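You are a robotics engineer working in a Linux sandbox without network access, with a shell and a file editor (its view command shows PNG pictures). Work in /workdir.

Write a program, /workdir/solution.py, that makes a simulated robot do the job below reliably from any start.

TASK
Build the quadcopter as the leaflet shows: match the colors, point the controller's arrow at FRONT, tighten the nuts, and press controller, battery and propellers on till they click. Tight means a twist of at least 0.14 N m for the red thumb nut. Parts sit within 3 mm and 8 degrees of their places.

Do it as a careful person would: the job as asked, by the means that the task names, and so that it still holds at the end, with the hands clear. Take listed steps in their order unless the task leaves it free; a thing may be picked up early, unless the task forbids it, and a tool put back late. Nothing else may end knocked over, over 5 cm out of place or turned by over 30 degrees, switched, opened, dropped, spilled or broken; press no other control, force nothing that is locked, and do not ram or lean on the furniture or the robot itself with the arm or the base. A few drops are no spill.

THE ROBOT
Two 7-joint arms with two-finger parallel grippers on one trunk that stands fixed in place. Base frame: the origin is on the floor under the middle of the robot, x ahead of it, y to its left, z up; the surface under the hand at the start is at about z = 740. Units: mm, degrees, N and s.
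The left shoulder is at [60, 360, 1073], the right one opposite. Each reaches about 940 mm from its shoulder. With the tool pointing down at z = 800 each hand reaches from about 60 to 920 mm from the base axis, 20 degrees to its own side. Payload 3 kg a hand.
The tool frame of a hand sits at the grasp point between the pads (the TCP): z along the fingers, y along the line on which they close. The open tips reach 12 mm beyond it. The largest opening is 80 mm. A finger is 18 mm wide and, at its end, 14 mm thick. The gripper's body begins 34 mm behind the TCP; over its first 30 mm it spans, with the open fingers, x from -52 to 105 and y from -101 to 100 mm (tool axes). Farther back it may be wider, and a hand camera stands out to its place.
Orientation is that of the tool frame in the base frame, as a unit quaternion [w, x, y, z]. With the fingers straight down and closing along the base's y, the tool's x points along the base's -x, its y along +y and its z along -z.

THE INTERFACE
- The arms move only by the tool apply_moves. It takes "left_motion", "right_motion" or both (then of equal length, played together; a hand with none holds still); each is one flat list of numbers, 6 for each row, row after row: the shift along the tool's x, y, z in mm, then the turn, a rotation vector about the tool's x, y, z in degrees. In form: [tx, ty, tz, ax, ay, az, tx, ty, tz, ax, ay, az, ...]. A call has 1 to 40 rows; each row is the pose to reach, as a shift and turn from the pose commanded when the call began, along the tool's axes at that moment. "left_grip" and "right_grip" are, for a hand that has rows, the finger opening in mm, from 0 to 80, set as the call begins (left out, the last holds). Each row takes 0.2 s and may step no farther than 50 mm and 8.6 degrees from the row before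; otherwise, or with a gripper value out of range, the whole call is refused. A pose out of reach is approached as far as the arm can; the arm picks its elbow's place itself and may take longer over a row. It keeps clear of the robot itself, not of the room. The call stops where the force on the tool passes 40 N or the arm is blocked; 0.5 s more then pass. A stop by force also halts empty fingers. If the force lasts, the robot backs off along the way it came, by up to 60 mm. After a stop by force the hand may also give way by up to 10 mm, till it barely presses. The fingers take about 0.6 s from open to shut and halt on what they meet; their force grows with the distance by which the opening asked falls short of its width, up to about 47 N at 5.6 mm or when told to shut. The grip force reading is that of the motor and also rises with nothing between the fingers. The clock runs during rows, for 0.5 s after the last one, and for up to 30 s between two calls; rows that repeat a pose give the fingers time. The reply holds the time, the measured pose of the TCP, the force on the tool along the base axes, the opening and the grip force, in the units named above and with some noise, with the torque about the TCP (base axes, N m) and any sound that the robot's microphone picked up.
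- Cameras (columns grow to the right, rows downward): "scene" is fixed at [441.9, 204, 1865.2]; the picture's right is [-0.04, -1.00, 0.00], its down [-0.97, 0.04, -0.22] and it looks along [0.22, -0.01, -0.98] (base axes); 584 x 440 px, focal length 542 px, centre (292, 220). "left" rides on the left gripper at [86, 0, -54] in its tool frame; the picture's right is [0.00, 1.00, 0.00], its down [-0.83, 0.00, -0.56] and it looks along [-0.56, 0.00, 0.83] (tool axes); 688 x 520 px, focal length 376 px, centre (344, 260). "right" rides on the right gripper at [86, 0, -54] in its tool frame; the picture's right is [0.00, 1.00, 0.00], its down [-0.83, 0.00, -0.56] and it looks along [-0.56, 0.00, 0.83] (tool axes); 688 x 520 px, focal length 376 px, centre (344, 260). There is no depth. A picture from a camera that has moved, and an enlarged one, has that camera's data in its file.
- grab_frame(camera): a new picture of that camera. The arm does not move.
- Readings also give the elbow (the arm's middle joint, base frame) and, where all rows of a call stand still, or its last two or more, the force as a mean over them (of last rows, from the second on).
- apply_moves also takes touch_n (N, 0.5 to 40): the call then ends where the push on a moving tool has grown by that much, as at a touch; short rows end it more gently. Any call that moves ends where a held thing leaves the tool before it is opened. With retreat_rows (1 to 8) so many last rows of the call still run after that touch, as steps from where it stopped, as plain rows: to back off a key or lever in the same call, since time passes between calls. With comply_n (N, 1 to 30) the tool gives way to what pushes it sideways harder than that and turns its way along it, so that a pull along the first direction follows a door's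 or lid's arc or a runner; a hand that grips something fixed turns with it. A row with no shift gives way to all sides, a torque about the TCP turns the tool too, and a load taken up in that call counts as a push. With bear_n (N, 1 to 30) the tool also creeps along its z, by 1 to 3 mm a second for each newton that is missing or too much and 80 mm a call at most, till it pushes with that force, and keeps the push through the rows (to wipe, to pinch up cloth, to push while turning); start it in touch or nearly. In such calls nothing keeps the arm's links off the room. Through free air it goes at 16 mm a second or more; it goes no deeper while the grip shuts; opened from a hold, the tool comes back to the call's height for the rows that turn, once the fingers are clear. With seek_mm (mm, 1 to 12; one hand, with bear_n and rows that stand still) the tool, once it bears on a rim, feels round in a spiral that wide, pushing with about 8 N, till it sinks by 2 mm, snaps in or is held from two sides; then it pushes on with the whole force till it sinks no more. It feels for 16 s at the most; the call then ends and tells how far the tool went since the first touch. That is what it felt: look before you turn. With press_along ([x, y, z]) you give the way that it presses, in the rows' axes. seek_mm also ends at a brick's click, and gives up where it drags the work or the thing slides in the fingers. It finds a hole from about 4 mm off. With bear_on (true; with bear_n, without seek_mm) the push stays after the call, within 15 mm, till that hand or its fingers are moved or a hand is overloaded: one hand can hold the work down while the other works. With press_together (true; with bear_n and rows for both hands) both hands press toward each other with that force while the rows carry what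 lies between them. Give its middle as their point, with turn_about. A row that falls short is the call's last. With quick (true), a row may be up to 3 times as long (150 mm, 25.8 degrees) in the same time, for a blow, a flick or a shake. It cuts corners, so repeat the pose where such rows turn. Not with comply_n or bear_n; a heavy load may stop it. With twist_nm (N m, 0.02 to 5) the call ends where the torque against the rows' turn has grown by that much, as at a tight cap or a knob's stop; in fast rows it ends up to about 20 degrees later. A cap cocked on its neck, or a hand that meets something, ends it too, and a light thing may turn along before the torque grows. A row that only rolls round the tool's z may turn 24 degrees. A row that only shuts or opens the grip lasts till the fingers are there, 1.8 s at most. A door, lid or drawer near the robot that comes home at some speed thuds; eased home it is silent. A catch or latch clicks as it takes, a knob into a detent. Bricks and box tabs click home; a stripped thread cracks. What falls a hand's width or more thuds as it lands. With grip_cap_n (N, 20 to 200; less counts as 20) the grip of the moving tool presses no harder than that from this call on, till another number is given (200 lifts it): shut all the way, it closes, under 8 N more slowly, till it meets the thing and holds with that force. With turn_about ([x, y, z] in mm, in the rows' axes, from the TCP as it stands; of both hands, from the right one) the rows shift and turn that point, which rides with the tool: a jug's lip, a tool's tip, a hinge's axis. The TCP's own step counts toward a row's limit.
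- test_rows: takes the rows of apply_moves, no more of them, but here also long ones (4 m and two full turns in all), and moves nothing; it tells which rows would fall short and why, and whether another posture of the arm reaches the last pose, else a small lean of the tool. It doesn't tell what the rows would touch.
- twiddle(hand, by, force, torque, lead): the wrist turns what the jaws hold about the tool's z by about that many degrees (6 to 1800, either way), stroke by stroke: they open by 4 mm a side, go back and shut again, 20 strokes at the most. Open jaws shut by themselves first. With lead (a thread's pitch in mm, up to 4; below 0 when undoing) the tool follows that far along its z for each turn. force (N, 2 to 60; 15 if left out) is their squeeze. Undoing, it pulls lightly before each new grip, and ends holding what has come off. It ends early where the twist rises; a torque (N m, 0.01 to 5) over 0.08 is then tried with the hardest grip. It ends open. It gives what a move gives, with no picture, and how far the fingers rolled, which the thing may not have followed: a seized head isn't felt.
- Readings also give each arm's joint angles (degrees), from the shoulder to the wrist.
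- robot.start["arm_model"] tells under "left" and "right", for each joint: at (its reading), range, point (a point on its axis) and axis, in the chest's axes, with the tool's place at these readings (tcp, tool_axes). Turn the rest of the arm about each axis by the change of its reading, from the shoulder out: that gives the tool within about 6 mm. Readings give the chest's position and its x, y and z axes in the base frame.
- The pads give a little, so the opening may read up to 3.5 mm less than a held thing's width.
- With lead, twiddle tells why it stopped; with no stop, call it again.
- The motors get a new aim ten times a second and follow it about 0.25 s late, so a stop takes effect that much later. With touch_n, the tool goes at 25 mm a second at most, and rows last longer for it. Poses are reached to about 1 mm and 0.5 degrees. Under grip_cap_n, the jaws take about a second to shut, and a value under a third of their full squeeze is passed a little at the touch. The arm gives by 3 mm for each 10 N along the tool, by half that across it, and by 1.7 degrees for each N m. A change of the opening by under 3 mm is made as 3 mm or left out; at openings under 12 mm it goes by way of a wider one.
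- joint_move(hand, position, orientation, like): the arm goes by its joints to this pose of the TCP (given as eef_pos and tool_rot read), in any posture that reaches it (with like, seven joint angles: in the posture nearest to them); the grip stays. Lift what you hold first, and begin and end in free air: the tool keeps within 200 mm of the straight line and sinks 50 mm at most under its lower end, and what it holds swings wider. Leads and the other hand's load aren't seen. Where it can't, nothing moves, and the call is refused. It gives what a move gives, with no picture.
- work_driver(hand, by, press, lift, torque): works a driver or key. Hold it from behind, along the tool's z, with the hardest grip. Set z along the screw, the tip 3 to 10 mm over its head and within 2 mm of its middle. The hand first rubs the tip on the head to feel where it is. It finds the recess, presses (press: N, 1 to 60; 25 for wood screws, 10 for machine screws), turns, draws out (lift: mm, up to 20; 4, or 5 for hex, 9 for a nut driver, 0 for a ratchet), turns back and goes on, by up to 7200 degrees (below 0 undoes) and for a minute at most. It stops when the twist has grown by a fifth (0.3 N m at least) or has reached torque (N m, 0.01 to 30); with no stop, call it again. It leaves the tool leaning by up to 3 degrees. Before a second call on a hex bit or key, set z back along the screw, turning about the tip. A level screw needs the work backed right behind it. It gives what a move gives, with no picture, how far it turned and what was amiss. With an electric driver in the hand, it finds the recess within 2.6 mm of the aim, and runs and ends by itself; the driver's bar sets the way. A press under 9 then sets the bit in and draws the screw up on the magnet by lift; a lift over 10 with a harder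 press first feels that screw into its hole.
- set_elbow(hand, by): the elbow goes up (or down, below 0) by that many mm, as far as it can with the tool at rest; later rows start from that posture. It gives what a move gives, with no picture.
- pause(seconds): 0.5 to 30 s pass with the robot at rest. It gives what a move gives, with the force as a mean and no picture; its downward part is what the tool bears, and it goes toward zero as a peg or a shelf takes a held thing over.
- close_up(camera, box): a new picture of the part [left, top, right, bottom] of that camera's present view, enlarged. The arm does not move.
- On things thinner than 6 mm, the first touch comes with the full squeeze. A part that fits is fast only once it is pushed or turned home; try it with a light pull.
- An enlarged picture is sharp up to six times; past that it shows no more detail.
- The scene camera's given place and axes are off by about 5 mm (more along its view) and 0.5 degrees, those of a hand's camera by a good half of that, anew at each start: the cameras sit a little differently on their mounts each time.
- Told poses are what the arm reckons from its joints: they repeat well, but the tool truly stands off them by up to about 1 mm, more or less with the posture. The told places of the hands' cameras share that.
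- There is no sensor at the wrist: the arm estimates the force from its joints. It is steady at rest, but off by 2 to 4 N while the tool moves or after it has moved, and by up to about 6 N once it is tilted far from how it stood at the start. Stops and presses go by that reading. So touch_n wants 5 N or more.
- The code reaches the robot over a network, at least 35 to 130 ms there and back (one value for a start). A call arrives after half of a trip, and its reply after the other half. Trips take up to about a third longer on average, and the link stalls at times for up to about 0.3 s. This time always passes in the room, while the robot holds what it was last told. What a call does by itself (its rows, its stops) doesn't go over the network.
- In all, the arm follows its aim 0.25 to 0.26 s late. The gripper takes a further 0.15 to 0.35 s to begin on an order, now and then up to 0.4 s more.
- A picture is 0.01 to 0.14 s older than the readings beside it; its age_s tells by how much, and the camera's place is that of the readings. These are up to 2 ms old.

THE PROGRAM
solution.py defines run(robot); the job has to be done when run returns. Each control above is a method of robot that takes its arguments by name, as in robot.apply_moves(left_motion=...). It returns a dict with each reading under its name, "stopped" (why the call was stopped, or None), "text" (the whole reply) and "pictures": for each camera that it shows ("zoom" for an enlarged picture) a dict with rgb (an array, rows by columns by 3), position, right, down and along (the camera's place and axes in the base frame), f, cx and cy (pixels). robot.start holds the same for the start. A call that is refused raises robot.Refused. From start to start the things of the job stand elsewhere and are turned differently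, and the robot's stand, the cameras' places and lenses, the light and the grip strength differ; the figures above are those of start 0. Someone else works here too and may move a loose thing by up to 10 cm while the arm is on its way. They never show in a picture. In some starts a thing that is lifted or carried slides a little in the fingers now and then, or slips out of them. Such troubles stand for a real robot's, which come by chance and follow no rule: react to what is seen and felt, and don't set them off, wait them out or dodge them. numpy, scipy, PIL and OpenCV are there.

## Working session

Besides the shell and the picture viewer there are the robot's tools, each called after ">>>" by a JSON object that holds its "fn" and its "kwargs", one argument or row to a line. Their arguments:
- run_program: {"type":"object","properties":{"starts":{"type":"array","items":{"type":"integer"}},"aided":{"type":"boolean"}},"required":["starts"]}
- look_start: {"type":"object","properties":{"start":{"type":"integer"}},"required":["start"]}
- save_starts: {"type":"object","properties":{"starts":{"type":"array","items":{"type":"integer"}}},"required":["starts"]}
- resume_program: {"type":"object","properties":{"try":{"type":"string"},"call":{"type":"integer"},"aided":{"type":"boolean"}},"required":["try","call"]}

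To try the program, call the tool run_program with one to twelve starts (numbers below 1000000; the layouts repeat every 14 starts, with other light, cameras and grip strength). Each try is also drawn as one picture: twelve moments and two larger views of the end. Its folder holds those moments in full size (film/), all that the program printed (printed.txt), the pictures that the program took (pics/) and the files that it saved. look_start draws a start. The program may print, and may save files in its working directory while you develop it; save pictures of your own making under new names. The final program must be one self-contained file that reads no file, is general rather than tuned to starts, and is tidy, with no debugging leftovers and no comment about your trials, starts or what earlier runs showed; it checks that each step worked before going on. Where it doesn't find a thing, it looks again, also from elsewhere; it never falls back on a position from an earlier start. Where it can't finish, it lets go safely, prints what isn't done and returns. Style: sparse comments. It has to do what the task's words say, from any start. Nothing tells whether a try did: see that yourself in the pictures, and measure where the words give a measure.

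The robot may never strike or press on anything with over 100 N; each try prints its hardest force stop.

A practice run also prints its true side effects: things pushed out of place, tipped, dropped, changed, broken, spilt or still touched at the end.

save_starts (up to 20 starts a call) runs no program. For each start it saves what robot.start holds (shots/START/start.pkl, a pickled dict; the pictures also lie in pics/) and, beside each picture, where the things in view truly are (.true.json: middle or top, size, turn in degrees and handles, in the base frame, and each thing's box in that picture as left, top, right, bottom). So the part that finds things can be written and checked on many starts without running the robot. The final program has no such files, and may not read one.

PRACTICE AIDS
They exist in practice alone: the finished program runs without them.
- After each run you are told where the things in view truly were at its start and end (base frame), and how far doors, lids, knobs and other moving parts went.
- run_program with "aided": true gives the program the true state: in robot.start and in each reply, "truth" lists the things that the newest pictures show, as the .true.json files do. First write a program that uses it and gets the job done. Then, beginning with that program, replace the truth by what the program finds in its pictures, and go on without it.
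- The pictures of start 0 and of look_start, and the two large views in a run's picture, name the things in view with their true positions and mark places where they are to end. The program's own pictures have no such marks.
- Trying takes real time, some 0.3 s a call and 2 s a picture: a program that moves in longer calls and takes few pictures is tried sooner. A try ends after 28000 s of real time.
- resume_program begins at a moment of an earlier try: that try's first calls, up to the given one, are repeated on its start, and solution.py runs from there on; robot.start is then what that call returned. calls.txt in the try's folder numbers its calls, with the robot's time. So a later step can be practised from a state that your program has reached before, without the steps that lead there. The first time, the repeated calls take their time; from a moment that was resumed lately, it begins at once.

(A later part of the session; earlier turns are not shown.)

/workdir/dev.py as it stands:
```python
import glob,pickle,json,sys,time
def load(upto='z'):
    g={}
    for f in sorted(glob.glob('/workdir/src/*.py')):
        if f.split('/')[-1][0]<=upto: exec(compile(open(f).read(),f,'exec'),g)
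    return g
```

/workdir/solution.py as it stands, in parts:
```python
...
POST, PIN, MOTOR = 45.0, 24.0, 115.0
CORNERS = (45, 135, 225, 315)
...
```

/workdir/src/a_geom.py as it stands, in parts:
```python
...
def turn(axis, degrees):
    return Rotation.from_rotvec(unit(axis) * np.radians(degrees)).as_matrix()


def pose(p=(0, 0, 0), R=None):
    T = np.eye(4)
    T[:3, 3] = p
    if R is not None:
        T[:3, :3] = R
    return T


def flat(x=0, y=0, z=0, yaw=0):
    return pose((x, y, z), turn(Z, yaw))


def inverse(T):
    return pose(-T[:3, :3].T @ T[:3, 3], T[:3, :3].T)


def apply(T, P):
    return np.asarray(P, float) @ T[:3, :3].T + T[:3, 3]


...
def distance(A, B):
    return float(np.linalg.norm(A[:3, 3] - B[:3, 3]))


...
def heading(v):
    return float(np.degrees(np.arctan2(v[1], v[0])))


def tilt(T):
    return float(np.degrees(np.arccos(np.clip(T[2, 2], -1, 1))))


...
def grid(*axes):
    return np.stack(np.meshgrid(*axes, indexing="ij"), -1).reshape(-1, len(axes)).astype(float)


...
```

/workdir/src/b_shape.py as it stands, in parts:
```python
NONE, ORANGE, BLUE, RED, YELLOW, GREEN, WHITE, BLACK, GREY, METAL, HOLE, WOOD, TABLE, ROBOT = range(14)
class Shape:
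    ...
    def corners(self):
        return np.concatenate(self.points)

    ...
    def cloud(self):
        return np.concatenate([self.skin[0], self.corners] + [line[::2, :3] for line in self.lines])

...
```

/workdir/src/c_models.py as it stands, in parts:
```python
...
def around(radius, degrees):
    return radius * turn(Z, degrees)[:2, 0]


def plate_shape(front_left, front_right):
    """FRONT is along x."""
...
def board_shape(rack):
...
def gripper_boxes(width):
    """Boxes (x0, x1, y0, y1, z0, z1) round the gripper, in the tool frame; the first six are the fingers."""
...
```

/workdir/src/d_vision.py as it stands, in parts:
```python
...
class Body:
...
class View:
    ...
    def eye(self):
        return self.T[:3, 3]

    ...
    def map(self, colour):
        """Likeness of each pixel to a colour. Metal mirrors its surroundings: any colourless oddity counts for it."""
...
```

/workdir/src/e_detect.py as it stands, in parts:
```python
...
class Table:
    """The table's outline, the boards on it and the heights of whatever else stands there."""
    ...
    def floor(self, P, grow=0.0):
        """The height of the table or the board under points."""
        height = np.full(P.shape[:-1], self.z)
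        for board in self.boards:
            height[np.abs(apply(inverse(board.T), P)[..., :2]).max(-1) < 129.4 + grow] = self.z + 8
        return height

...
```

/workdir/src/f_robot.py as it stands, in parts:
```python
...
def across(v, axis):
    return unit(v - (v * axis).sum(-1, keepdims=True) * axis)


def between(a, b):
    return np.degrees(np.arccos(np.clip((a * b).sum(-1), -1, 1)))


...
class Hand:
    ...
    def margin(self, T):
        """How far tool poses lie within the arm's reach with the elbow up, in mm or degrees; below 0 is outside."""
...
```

View /workdir/v/a.png

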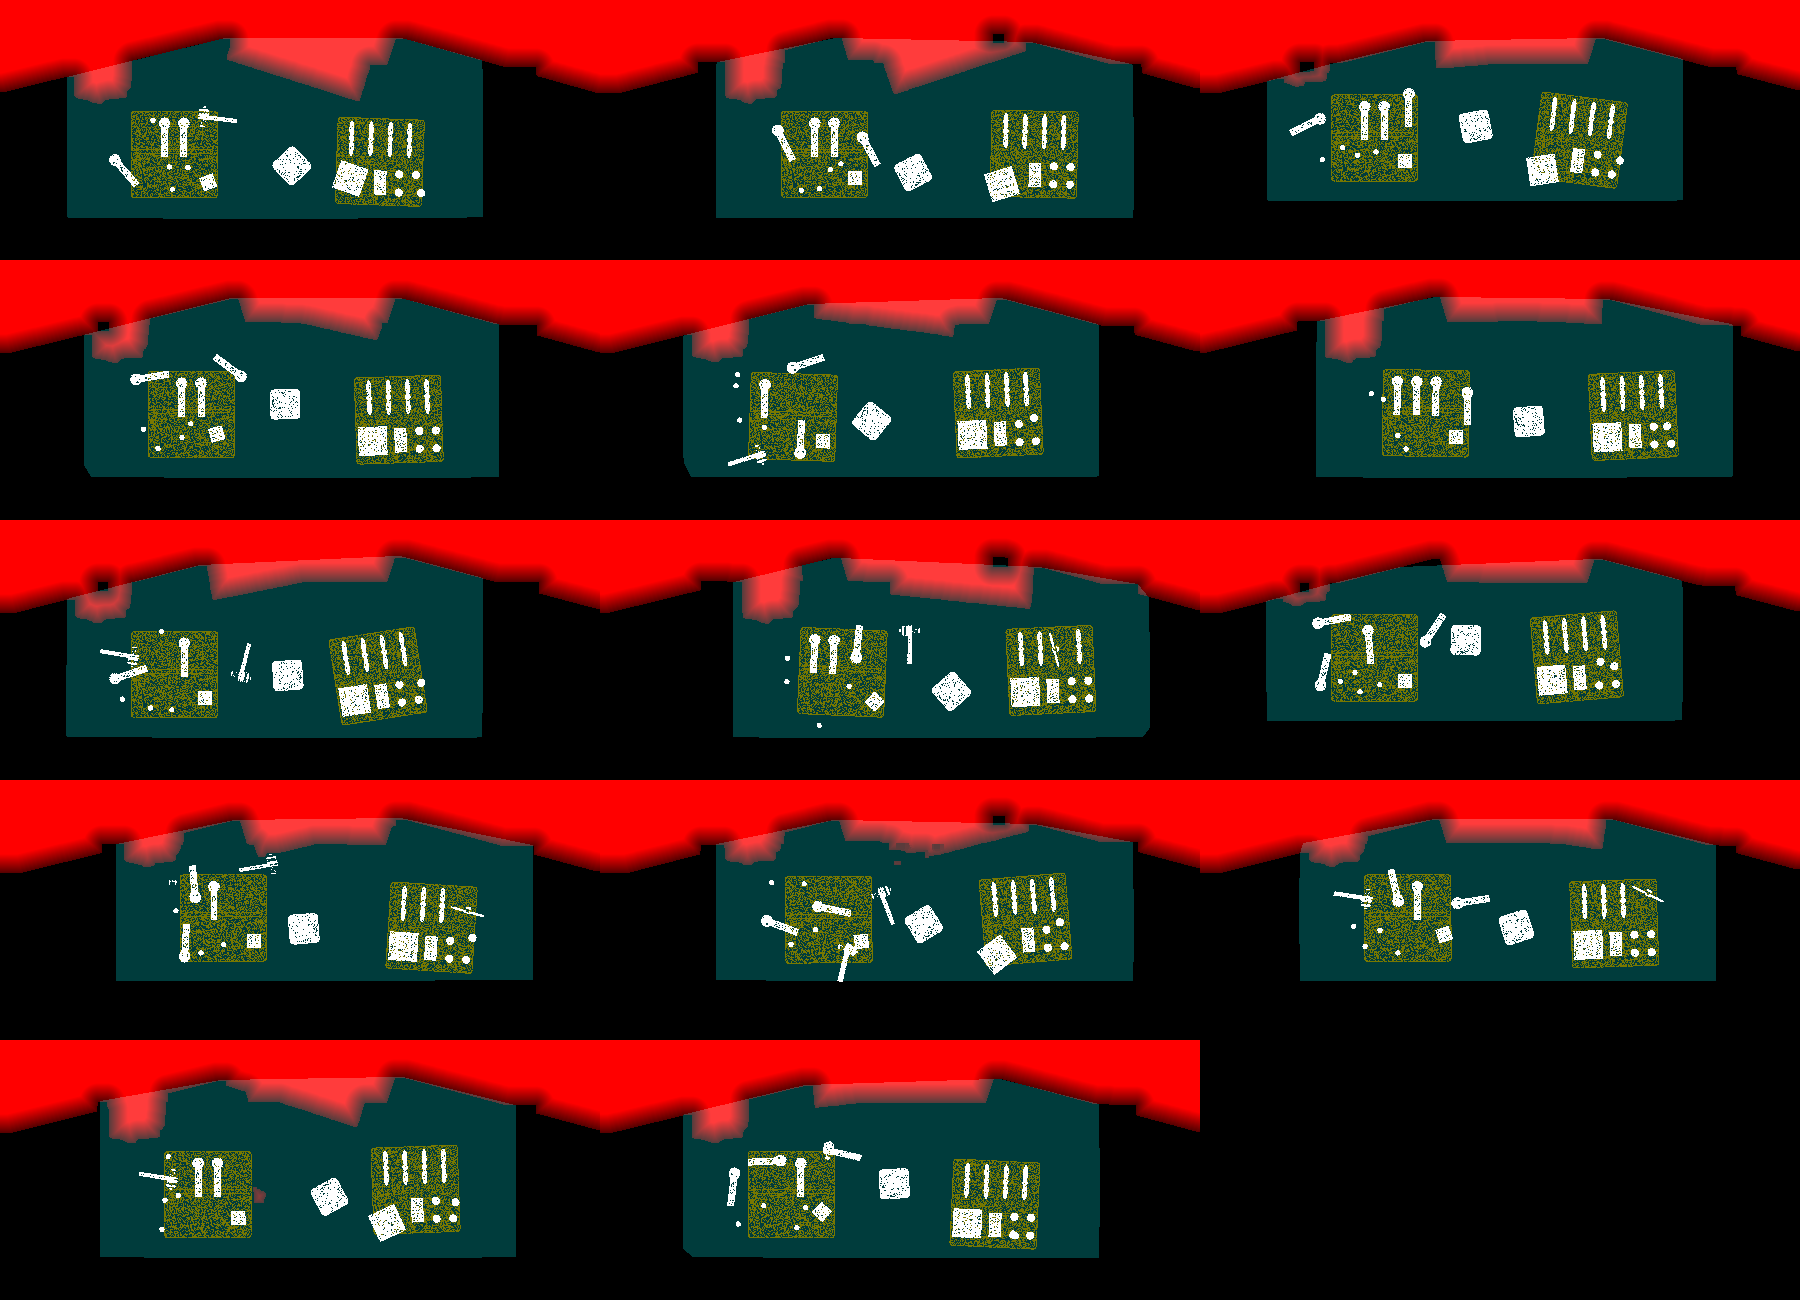

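```bash
cd /workdir; cat > src/g_plan.py <<'E'
SLACK = 5.0


class Relief:
    """The height of the table and of all that stands on it, widened by several margins."""

    def __init__(self, table, bodies):
        self.table = table
        ground = np.kron(table.heights, np.ones((2, 2))).astype(np.float32)
        self.last = np.subtract(ground.shape, 1)
        drawn = np.zeros_like(ground)
        solids = [apply(body.T, corners) for body in bodies + table.boards for corners in body.shape.points]
        for P in sorted(solids, key=lambda P: P[:, 2].max()):
            cv2.fillConvexPoly(drawn, cv2.convexHull(self.cell(P)[:, ::-1].copy()), P[:, 2].max())
        disc = functools.partial(cv2.getStructuringElement, cv2.MORPH_ELLIPSE)
        self.maps = {mm: cv2.dilate(np.maximum(ground, drawn), disc((2 * int(mm / 1.5) + 1,) * 2)) for mm in (2, 5, 9)}

    def cell(self, P):
        return np.clip((P[..., :2] - Table.ORIGIN) * (2 / Table.CELL) + 0.5, 0, self.last).astype(np.int32)

    def gaps(self, poses, points, *margins):
        """For each margin and pose, the least height of the points over the relief."""
        P = points @ poses[:, :3, :3].transpose(0, 2, 1) + poses[:, None, :3, 3]
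        i = self.cell(P) @ np.int32([self.last[1] + 1, 1])
        return [(P[..., 2] - self.maps[margin].ravel()[i]).min(1) for margin in margins]

    def bears(self, shape, T):
        """Whether a part can rest there, on one level and apart from other things."""
        P = apply(T, shape.cloud[::3])
        low = P[P[:, 2] < P[:, 2].min() + 4]
        level = np.abs(self.table.floor(low, -5) - P[:, 2].min()).max() < 3 and self.table.depth(low).min() > 12
        return level and self.gaps(T[None], shape.cloud[::3], 9)[0][0] > -1.5

    def spots(self, count):
        """Free, level places within easy reach."""
        P = np.dstack([self.table.xy, self.maps[2][::2, ::2]])
        free = (np.abs(P[..., 2] - self.table.floor(P, -3)) < 1.5) & (self.table.inset > 0)
        room = ndimage.distance_transform_edt(free) * Table.CELL
        far = np.hypot(P[..., 0] - 60, np.abs(P[..., 1]) - 360)
        merit = np.minimum(room, 80) - 0.4 * np.maximum(far - 690, 0) - 100 * (room < 22)
        for _ in range(count):
            best = P[np.unravel_index(merit.argmax(), merit.shape)]
            merit[np.linalg.norm(P - best, axis=2) < 75] = -np.inf
            yield best


def box_points(boxes, step):
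    found = []
    for box in boxes:
        ends = np.reshape(box, (3, 2))
        P = grid(*(np.linspace(a, b, int(np.ceil((b - a) / step)) + 1) for a, b in ends))
        found.append(P[(P[..., None] == ends).any((1, 2))])
    return np.concatenate(found)


def jaw_boxes(width, slack=SLACK):
    """The space that the fingers sweep as they close on that width."""
    shut, wide = gripper_boxes(width)[:6], gripper_boxes(width + 2 * slack)[:6]
    return np.where(np.arange(6) % 2, np.maximum(shut, wide), np.minimum(shut, wide))


@functools.lru_cache(maxsize=None)
def jaw_points(width):
    return box_points(jaw_boxes(width), 7)


PALM_POINTS = np.r_[box_points(gripper_boxes(0)[6:-1], 17), box_points([gripper_boxes(0)[-1], (-60, 60, -60, 60, -290, -170)], 40)]


class Handling:
    """The ways to hold a kind of part, as tool poses in its frame, and to set it down.

    A pinch is a point, the closing axis, the width, the point's best depth between the pads, a cost and whether it
    serves for mounting. Stands are attitudes in which the part rests; from a lean it falls into the first of them.
    """

    def __init__(self, kind, pinches, stands=((0, 0),), leans=(), twins=(np.eye(4),)):
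        self.kind, self.pinches, self.leans, self.twins = kind, pinches, leans, np.array(twins)
        self.stands = [turn(Y, pitch) @ turn(X, roll) for roll, pitch in stands]

    @functools.cached_property
    def grips(self):
        found = []
        for point, axis, width, best, cost, final in self.pinches:
            boxes = np.r_[jaw_boxes(width + 1), gripper_boxes(width)[6:] + [-3, 3] * 3] + [-0.7, 0.7, 0, 0, 0, 0.7]
            first = across(0.001 * Y - Z, axis)
            for y, a, depth in itertools.product((axis, -axis), np.arange(0, 360, 7.5), {best - 3, best, min(best + 3, 10), 11}):
                z = turn(axis, a) @ first
                G = pose(point - depth * z, np.c_[np.cross(y, z), y, z])
                P = apply(inverse(G), self.kind.shape.cloud)[:, None]
                if not ((P > boxes[:, ::2]) & (P < boxes[:, 1::2])).all(2).any():
                    found.append((G, width, cost + 0.15 * abs(depth - best) + 0.5 * max(depth - 9, 0), final))
        return [np.array(column) for column in zip(*found)]

    def rate(self, poses, hands, relief, mounting=False):
        """For each hand and grip, the least cost of holding the part in one of these poses, and that pose."""
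        G, width, _, final = self.grips
        poses = np.array(poses)
        down, level = -poses[:, 2, :3] @ G[:, :3, 2].T, np.abs(poses[:, 2, :3] @ G[:, :3, 1].T)
        p, g = np.nonzero((down > (0.8 if mounting else 0.2)) & (level < 0.4) & (final | (not mounting)))
        T = poses[p] @ G[g]
        reach = np.array([np.minimum(hand.margin(T), hand.margin(T + 50 * np.outer(np.r_[Z, 0], [0, 0, 0, 1])))
                          for hand in hands])
        cost = np.where(reach > 0, 0.06 * np.maximum(15 - reach, 0), np.inf)
        cost += np.maximum(-40 - np.outer([hand.side for hand in hands], T[:, 1, 3]), 0) / 150
        cost += (between(T[:, :3, 2], -Z) / (14 if mounting else 45)) ** 2
        for w in set(width):
            i = np.flatnonzero((width[g] == w) & np.isfinite(cost).any(0))
            tight, loose = relief.gaps(T[i], jaw_points(w), 2, 5)
            cost[:, i] += np.where(tight < 0.9, np.inf, 0.5 * np.maximum(2 - tight, 0) + 0.8 * (loose < 0.9))
            i = i[tight >= 0.9]
            tight, loose = relief.gaps(T[i], PALM_POINTS, 5, 9)
            cost[:, i] += np.where(tight < 3, np.inf, 0.1 * np.clip(12 - loose, 0, 12))
        table = np.full((len(hands), len(G), len(poses)), np.inf)
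        table[:, g, p] = cost
        return table.min(2), poses[table.argmin(2)]

    def alike(self, T):
        return list(T @ self.twins)

    def stops(self, hands, relief):
        """Places to set the part down on the way, rated for putting it there and for taking it again."""
        shape, found = self.kind.shape, []
        middle = (shape.corners.min(0) + shape.corners.max(0)) / 2

        def resting(R, spot, above):
            return pose(np.r_[(spot - R @ middle)[:2], spot[2] + above - (shape.corners @ R[2]).min()], R)

        for spot, (k, stand), yaw in itertools.product(relief.spots(7), enumerate(self.stands), range(0, 360, 30)):
            R = turn(Z, yaw) @ stand
            spun = len(self.twins) > 4 and k == 0
            if (yaw == 0 or not spun) and relief.bears(shape, resting(R, spot, 0)):
                take = put = self.rate(self.alike(resting(R, spot, 0)), hands, relief)
                for lean in self.leans * (k == 0):
                    tipped = [resting(R @ S[:3, :3] @ turn(axis, lean), spot, 1)
                              for S in self.twins if S[2, 2] > 0 for axis in (X, Y, -X, -Y)]
                    cost, T = self.rate(tipped, hands, relief)
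                    cost += 0.5 + lean / max(self.leans)
                    put = np.minimum(cost, put[0]), np.where((cost < put[0])[..., None, None], T, put[1])
                found.append((put[0] + 1.0 * (k > 0), put[1], take[0]))
        return [np.array(column) for column in zip(*found)]


SPINS = [flat(yaw=a) for a in range(0, 360, 15)]
HALVES = [np.eye(4), flat(yaw=180)]
ARM_PINCHES = ([((x, 0, 28), Y, 17.8, 4, cost, x > -50) for x, cost in [(-42, 0), (-30, 0.4), (-58, 0.6), (-78, 1.5)]]
               + [((x, 0, 28), Z, 7.8, 6, cost, False) for x, cost in [(-30, 0.2), (-45, 0.5), (-65, 1.2)]]
               + [((0, 0, 43), turn(Z, a) @ X, 27.6, 5, 0.3, False) for a in range(0, 180, 30)]
               + [((0, 0, 46), X, 27.6, 5, 0.9, False)])
HANDLING = {handling.kind: handling for handling in [
    Handling(PLATE, [((0, 0, 29), axis, 15.8, 9, 0, True) for axis in (X, Y)]),
    *(Handling(kind, ARM_PINCHES, [(0, -14.4), (97, -4), (-97, -4)]) for kind in ARMS.values()),
    Handling(CONTROLLER, [((0, 0, 7.5), axis, 39.4, 7, 0, True) for axis in (X, Y)] + [((0, 0, 6), Z, 11.8, 3, 0, False)],
             [(0, 0), (90, 0), (0, 90)], [25]),
    Handling(SPACER, [((0, 0, 15), Y, 12.9, 7, 0, True), ((0, 0, 10), Y, 12.9, 7, 0.4, True)], [(0, 0), (90, 0)], [9],
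             SPINS + [S @ pose((0, 0, 19.9), turn(X, 180)) for S in SPINS]),
    Handling(DECK, [((0, 0, 8), Y, 40.6, 9, 0, True)], twins=HALVES),
    Handling(NUT, [((0, 0, 15), Y, 21.5, 8, 0, True)], [(0, 0), (75, 0)], [15], SPINS),
    Handling(BATTERY, [((0, 0, 17), Y, 33.6, 6, 0, True), ((0, 0, 11.5), X, 69.5, 6, 1, False),
                       ((0, 0, 11.5), Z, 22.9, 3, 0, False)], [(0, 0), (90, 0)], [25], HALVES),
    *(Handling(kind, [((0, 0, 8), Y, 13.7, 7, 0, True), ((0, 0, 16.2), X, 13.7, 7, 1, False), ((0, 0, 8.5), Z, 16.8, 7, 1, False)],
               [(0, 0), (90, 0)], [15, 30], HALVES) for kind in PROPELLERS.values())]}


class Plan:
    """One carry: the hand takes the part, lying at start, by the grip and brings it to goal."""

    def __init__(self, part, start, hand, grip, width, goal, final, cost):
        self.part, self.start, self.hand, self.grip, self.width = part, start, hand, grip, width
        self.goal, self.final, self.cost = goal, final, cost


def plan_carry(part, seats, hands, relief, shunned=()):
    """The first carry of the best way to bring a part to one of the seats; the relief leaves the part out."""
    handling = HANDLING[part.kind]
    G, width, effort, _ = handling.grips
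    take, start = handling.rate(handling.alike(part.T), hands, relief)
    for tried in shunned:
        near = (np.linalg.norm(G[:, :3, 3] - tried.grip[:3, 3], axis=1) < 8) & (G[:, :3, :3] * tried.grip[:3, :3]).sum((1, 2)).__gt__(2.7)
        take[hands.index(tried.hand), near] += 1.0
    direct, seat = handling.rate([T for S in seats for T in handling.alike(S) if T[2, 2] > 0], hands, relief, True)
    onward, goal = direct, seat
    if np.isfinite(take).any() and (take + effort + direct).min() > 4:
        stops = handling.stops(hands, relief)
        for _ in range(3 * bool(stops)):
            put, place, again = stops
            via = put + (again + effort + onward).min((1, 2))[:, None, None] + 3
            onward = np.minimum(direct, via.min(0))
            chosen = np.take_along_axis(place, via.argmin(0)[None, ..., None, None], 0)[0]
            goal = np.where((onward < direct)[..., None, None], chosen, seat)
    total = take + effort + onward
    h, g = np.unravel_index(total.argmin(), total.shape)
    return Plan(part, start[h, g], hands[h], G[g], width[g], goal[h, g], onward[h, g] == direct[h, g], total[h, g])


def building_sites(plate, hands, relief, bare):
    """Poses for the plate with their costs: room for the arms all round, in reach of both hands.

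    The relief holds all the other parts; bare leaves out the arms, which will be gone.
    """
    table, sites = relief.table, []
    arms = np.concatenate([apply(arm_seat(a), ARMS[BLUE].shape.corners[::3]) for a in CORNERS])
    motors = np.array([arm_seat(a)[:3, 3] for a in CORNERS])
    places = [plate.T] + [flat(x, y, table.z, a) for x, y, a in grid(np.arange(600, 800, 10), np.arange(-160, 161, 16), range(0, 90, 15))]
    places = np.array(places)
    feet = motors @ places[:, :3, :3].transpose(0, 2, 1) + places[:, None, :3, 3]
    far = np.array([np.linalg.norm((feet - hand.shoulder)[..., :2], axis=2) for hand in hands])
    cost = ((np.maximum(far - 770, 0) / 60) ** 2).sum((0, 2)) + (np.maximum(far.min(0) - 790, 0) / 10).sum(1)
    cost += np.maximum(30 - table.depth(feet).min(1), 0) / 8
    clear = np.minimum(bare.gaps(places, arms, 9)[0], relief.gaps(places, plate.shape.cloud[::9], 9)[0]) > -2
    roomy = bare.gaps(places, arms * [1.15, 1.15, 1], 9)[0] > -2
    cost += 1.0 * ~roomy + 0.7 * (relief.gaps(places, arms, 9)[0] < -2) + np.where(clear & (table.depth(feet).min(1) > 14), 0, np.inf)
    return places, cost


def arm_seat(corner):
    return flat(*around(MOTOR, corner), 0, corner)
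E
cat > t19.py <<'E'
# kinematic dry run of the planner
import dev,sv,time,sys,pickle
g=dev.load();globals().update(g)
def det(n):
    out=[]
    for k,T,p,q in pickle.load(open(f'v/det{n}.pkl','rb')):
        b=Body(plate_shape(*p) if p else KINDS[k].shape,T,KINDS[k]); b.quality=q; out.append(b)
    return out
def table(n):
    t=Table.__new__(Table); t.__dict__=pickle.load(open(f'v/tb{n}.pkl','rb')); t.boards=[Body(board_shape(r),T) for r,T in t.boards]; return t
def hands(n):
    r=type('R',(),{})(); r.start=pickle.load(open(f'shots/{n}/start.pkl','rb')); L,R=Hand('left',r),Hand('right',r); L.other,R.other=R,L; return [L,R]
def show(p):
    t=lambda T:int(between((T@p.grip)[:3,2],-Z))
    return f"{p.hand.name[0]}{p.cost:.1f}({t(p.start)}>{t(p.goal)}{'' if p.final else ' @%d,%d t%d'%(*p.goal[:2,3],tilt(p.goal))})"
if __name__=='__main__':
  for n in map(int,sys.argv[1:]):
    t0=time.time();B=det(n);tb=table(n);H=hands(n); plate=B[0]; out=[]
    rest=B[1:]; places,cost=building_sites(plate,H,Relief(tb,rest),Relief(tb,[b for b in rest if b.kind not in ARMS.values()]))
    k=cost.argmin(); S=places[k]; out.append(f"site {S[:2,3].round()} {heading(S[:,0]):.0f} c{cost[k]:.1f} now{cost[0]:.1f}")
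    p=plan_carry(plate,[S@flat(yaw=a) for a in (0,90,180,270)],H,Relief(tb,rest)); out.append(show(p)); plate.T=p.goal
    col=lambda a:plate.shape.patches[a//90%2]
    steps=[[(ARMS[col(a)],arm_seat(a)) for a in CORNERS],[(CONTROLLER,flat(z=32))],[(SPACER,flat(*around(POST,a),32)) for a in CORNERS],[(DECK,flat(z=52))],
      [(NUT,flat(*around(POST,a),55)) for a in CORNERS],[(BATTERY,flat(z=55))],[(PROPELLERS[col(a)],arm_seat(a)@flat(z=50)) for a in CORNERS]]
    for st in steps:
        out.append('| '+st[0][0].name.split()[-1][:3])
        for _ in range(12):
            ps=[plan_carry(b,[plate.T@s for k,s in st if k is b.kind],H,Relief(tb,[o for o in B if o is not b])) for b in rest if any(k is b.kind for k,s in st)]
            if not ps: break
            p=min(ps,key=lambda p:p.cost); out.append(show(p))
            if not np.isfinite(p.cost): break
            p.part.T=p.goal
            if p.final:
                rest.remove(p.part); st.pop(int(np.argmin([distance(plate.T@s,p.goal) for k,s in st])))
            elif tilt(p.goal)<35 and p.part.kind not in ARMS.values(): p.part.T=flat(*p.goal[:2,3],tb.floor(p.goal[None,:3,3])[0],heading(p.goal[:,0]))
    print(n,round(time.time()-t0),' '.join(out),flush=True)
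E
export OMP_NUM_THREADS=1 OPENBLAS_NUM_THREADS=1; (python3 t19.py 0 1 2 3 4 5 6 > o1.txt 2>&1 &) ; timeout 550 python3 t19.py 7 8 9 10 11 12 13; cat o1.txt
```

```text
7 49 site [640. -16.] 0 c0.4 now3.2 r0.0(0>0) | arm l0.3(0>0) l0.8(0>0) l1.2(1>15) l12.0(20>20 @599,396 t96) l7.4(29>68 @562,423 t14) l0.6(14>0) | con l0.5(0>0) | spa l0.8(0>0) l0.8(0>0) l0.9(0>0) l1.2(7>7) | dec r0.0(0>0) | nut r0.0(0>0) r0.0(0>0) r0.0(0>0) r0.0(0>0) | bat r0.0(0>0) | pro r1.8(0>0) r1.9(0>0) r2.9(0>0) linf(89>0)
8 51 site [680.  80.] 0 c3.9 now55.1 l0.3(7>7) | arm l0.1(0>0) l0.6(14>0) l3.5(0>0 @613,621 t14) l0.2(14>0) l4.4(24>26 @613,621 t14) l0.2(14>0) | con l0.3(0>0) | spa l0.8(0>0) l0.8(0>0) l0.8(0>0) l1.6(0>0) | dec r0.3(0>0) | nut r0.1(0>0) r0.1(0>0) r0.5(0>0) r1.6(7>7) | bat r0.3(0>0) | pro r2.3(7>7) r2.5(7>7) r4.8(7>7) linf(0>0)
9 90 site [690.   0.] 0 c2.5 now12.3 l0.0(0>0) | arm l0.6(14>0) l2.1(0>0) l3.5(3>8 @655,548 t14) l0.2(14>0) linf(89>0) | con l0.2(0>0) | spa l0.8(0>0) l0.8(0>0) l1.1(7>7) linf(92>0) | dec r0.0(0>0) | nut r0.0(0>0) r0.0(0>0) r0.0(0>0) r0.0(0>0) | bat r0.0(0>0) | pro r0.8(0>0) r1.6(0>0) r5.1(0>0 @658,-561 t0) r1.1(0>0) r17.2(2>0 @658,-552 t89) r11.7(15>44 @655,-557 t29) r4.2(15>15)
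10 59 site [690. -16.] 0 c2.6 now16.4 r0.0(0>0) | arm l0.1(9>0) l2.3(0>0) l5.5(35>39 @765,528 t14) l0.3(6>7) l14.6(13>13 @636,436 t96) l8.7(52>46 @685,-84 t14) r0.2(14>0) | con l0.4(0>0) | spa l0.8(0>0) l1.1(7>7) l1.9(7>7) l2.1(14>15) | dec r0.0(0>0) | nut r0.0(0>0) r0.0(0>0) r0.0(0>0) r0.0(0>0) | bat r0.0(0>0) | pro r1.0(0>0) r1.7(0>0) r1.9(0>0) r4.7(14>15)
11 102 site [690.   0.] 0 c2.5 now13.0 l0.0(0>0) | arm l1.4(0>0) l2.8(0>15) l3.6(3>0 @613,525 t14) l0.3(6>7) l11.0(24>75 @747,623 t14) l2.2(21>7) | con l0.1(0>0) | spa l0.8(0>0) l0.8(0>0) l0.8(0>0) l0.8(0>0) | dec r0.0(0>0) | nut r0.0(0>0) r0.0(0>0) r0.0(0>0) r0.0(0>0) | bat r0.0(0>0) | pro r1.6(0>0) r1.9(0>0) r4.1(0>0) r20.9(28>29 @647,-505 t89) r11.7(15>44 @657,-513 t29) r4.2(15>15)
12 27 site [640.   0.] 0 c0.3 now7.3 l0.0(0>0) | arm l0.1(0>0) l0.2(0>0) l11.3(6>7 @735,499 t96) l7.0(29>68 @559,561 t14) l0.2(14>0) | con l0.1(0>0) | spa l0.8(0>0) l1.1(7>7) l1.1(7>7) linf(0>0) | dec r0.0(0>0) | nut r0.0(0>0) r0.0(0>0) r0.0(0>0) r0.0(0>0) | bat r0.0(0>0) | pro r0.8(0>0) r1.6(0>0) r1.9(0>0) r3.2(7>7)
13 32 site [640.  16.] 0 c0.4 now17.6 l0.0(0>0) | arm l0.1(0>0) l0.2(14>0) l0.3(6>7) linf(124>0) | con l0.0(0>0) | spa l0.8(0>0) l0.8(0>0) l0.8(0>0) l1.0(0>0) | dec r0.0(0>0) | nut r0.0(0>0) r0.0(0>0) r0.4(7>7) r2.7(34>15) | bat r0.0(0>0) | pro r0.8(0>0) r1.6(0>0) r2.0(0>0) r5.9(0>0 @640,-195 t0) r2.2(7>7)
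0 55 site [630.  64.] 0 c0.8 now4.4 l0.0(0>0) | arm l0.1(0>0) l0.1(0>0) l0.3(1>7) l12.5(8>4 @582,598 t96) l7.1(29>68 @631,651 t14) l0.3(14>0) | con l0.1(0>0) | spa l0.8(0>0) l0.8(0>0) l0.9(0>0) l1.0(0>0) | dec r0.2(0>0) | nut r0.0(0>0) r0.0(0>0) r0.6(0>0) r0.7(0>0) | bat r0.2(0>0) | pro r1.5(0>0) r1.6(0>0) r1.6(0>0) r6.0(0>0 @649,-150 t0) l2.1(7>7)
1 28 site [640.   0.] 0 c0.3 now2.8 l0.0(0>0) | arm l0.1(0>0) l0.1(7>0) l0.6(0>0) l3.6(4>0 @628,507 t14) l0.3(14>0) | con l0.2(0>0) | spa l0.8(0>0) l0.8(0>0) l1.0(0>0) l1.1(0>0) | dec r0.1(0>0) | nut r0.0(0>0) r0.0(0>0) r0.1(0>0) r0.1(0>0) | bat r0.0(0>0) | pro r1.6(0>0) r1.6(0>0) r1.9(0>0) r2.7(7>7)
2 58 site [690.  64.] 0 c3.4 now39.9 l0.2(0>0) | arm l0.1(0>0) l0.1(0>0) l0.1(9>0) l4.4(12>12 @613,642 t14) l0.9(14>0) | con l0.0(0>0) | spa l0.8(0>0) l0.8(0>0) l0.8(0>0) l0.8(0>0) | dec r0.5(0>0) | nut r0.0(0>0) r0.0(0>0) r0.4(0>0) r1.3(7>7) | bat r0.2(0>0) | pro r1.6(0>0) r1.9(0>0) r3.1(7>7) r10.7(14>15 @715,-144 t0) l4.1(15>15)
3 61 site [640.  16.] 0 c0.4 now17.0 l0.0(0>0) | arm l0.1(0>0) l0.3(7>7) l3.5(6>7 @565,573 t14) l0.2(14>0) l3.8(8>12 @565,573 t14) l0.4(6>7) | con l0.0(0>0) | spa l0.8(0>0) l0.8(0>0) l0.9(0>0) l1.1(7>7) | dec r0.0(0>0) | nut r0.0(0>0) r0.0(0>0) r0.3(0>0) r0.3(0>0) | bat r0.0(0>0) | pro r1.6(0>0) r1.6(0>0) r3.2(0>0) r4.2(7>7)
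4 48 site [640.  16.] 0 c0.4 nowinf l0.0(0>0) | arm l0.4(0>0) l0.5(14>0) l3.6(12>12 @661,603 t14) l0.2(14>0) l11.9(25>20 @560,615 t96) l7.1(29>68 @696,671 t14) l0.3(6>7) | con l0.1(0>0) | spa l0.8(0>0) l0.8(0>0) l0.8(0>0) l1.4(7>7) | dec r0.0(0>0) | nut r0.0(0>0) r0.0(0>0) r0.1(0>0) r0.1(0>0) | bat r0.0(0>0) | pro r1.6(0>0) r1.6(0>0) r2.1(0>0) r3.1(7>7)
5 10 site [640.   0.] 0 c0.4 now2.9 l0.0(0>0) | arm l0.1(0>0) l0.1(0>0) l0.7(0>0) l1.9(14>0) | con l0.0(0>0) | spa l0.8(0>0) l0.8(0>0) l0.8(0>0) l1.0(0>0) | dec r0.0(0>0) | nut r0.0(0>0) r0.0(0>0) r0.1(0>0) r0.1(0>0) | bat r0.0(0>0) | pro r1.6(0>0) r1.7(0>0) r1.9(0>0) r3.1(7>7)
6 74 site [640.  80.] 0 c1.4 now9.2 l0.0(0>0) | arm l0.1(0>0) l0.4(0>0) l8.0(22>75 @705,713 t14) l0.3(6>7) l12.3(4>4 @648,645 t96) l7.5(29>68 @580,248 t14) l0.7(14>0) | con l0.2(0>0) | spa l0.8(0>0) l0.9(0>0) l1.0(0>0) l1.1(7>7) | dec r0.3(0>0) | nut r0.1(0>0) r0.1(0>0) r0.5(0>0) r0.5(0>0) | bat r0.3(0>0) | pro r1.6(0>0) r1.6(0>0) r2.4(0>0) r5.9(0>0 @658,-144 t0) l2.2(7>7)
```

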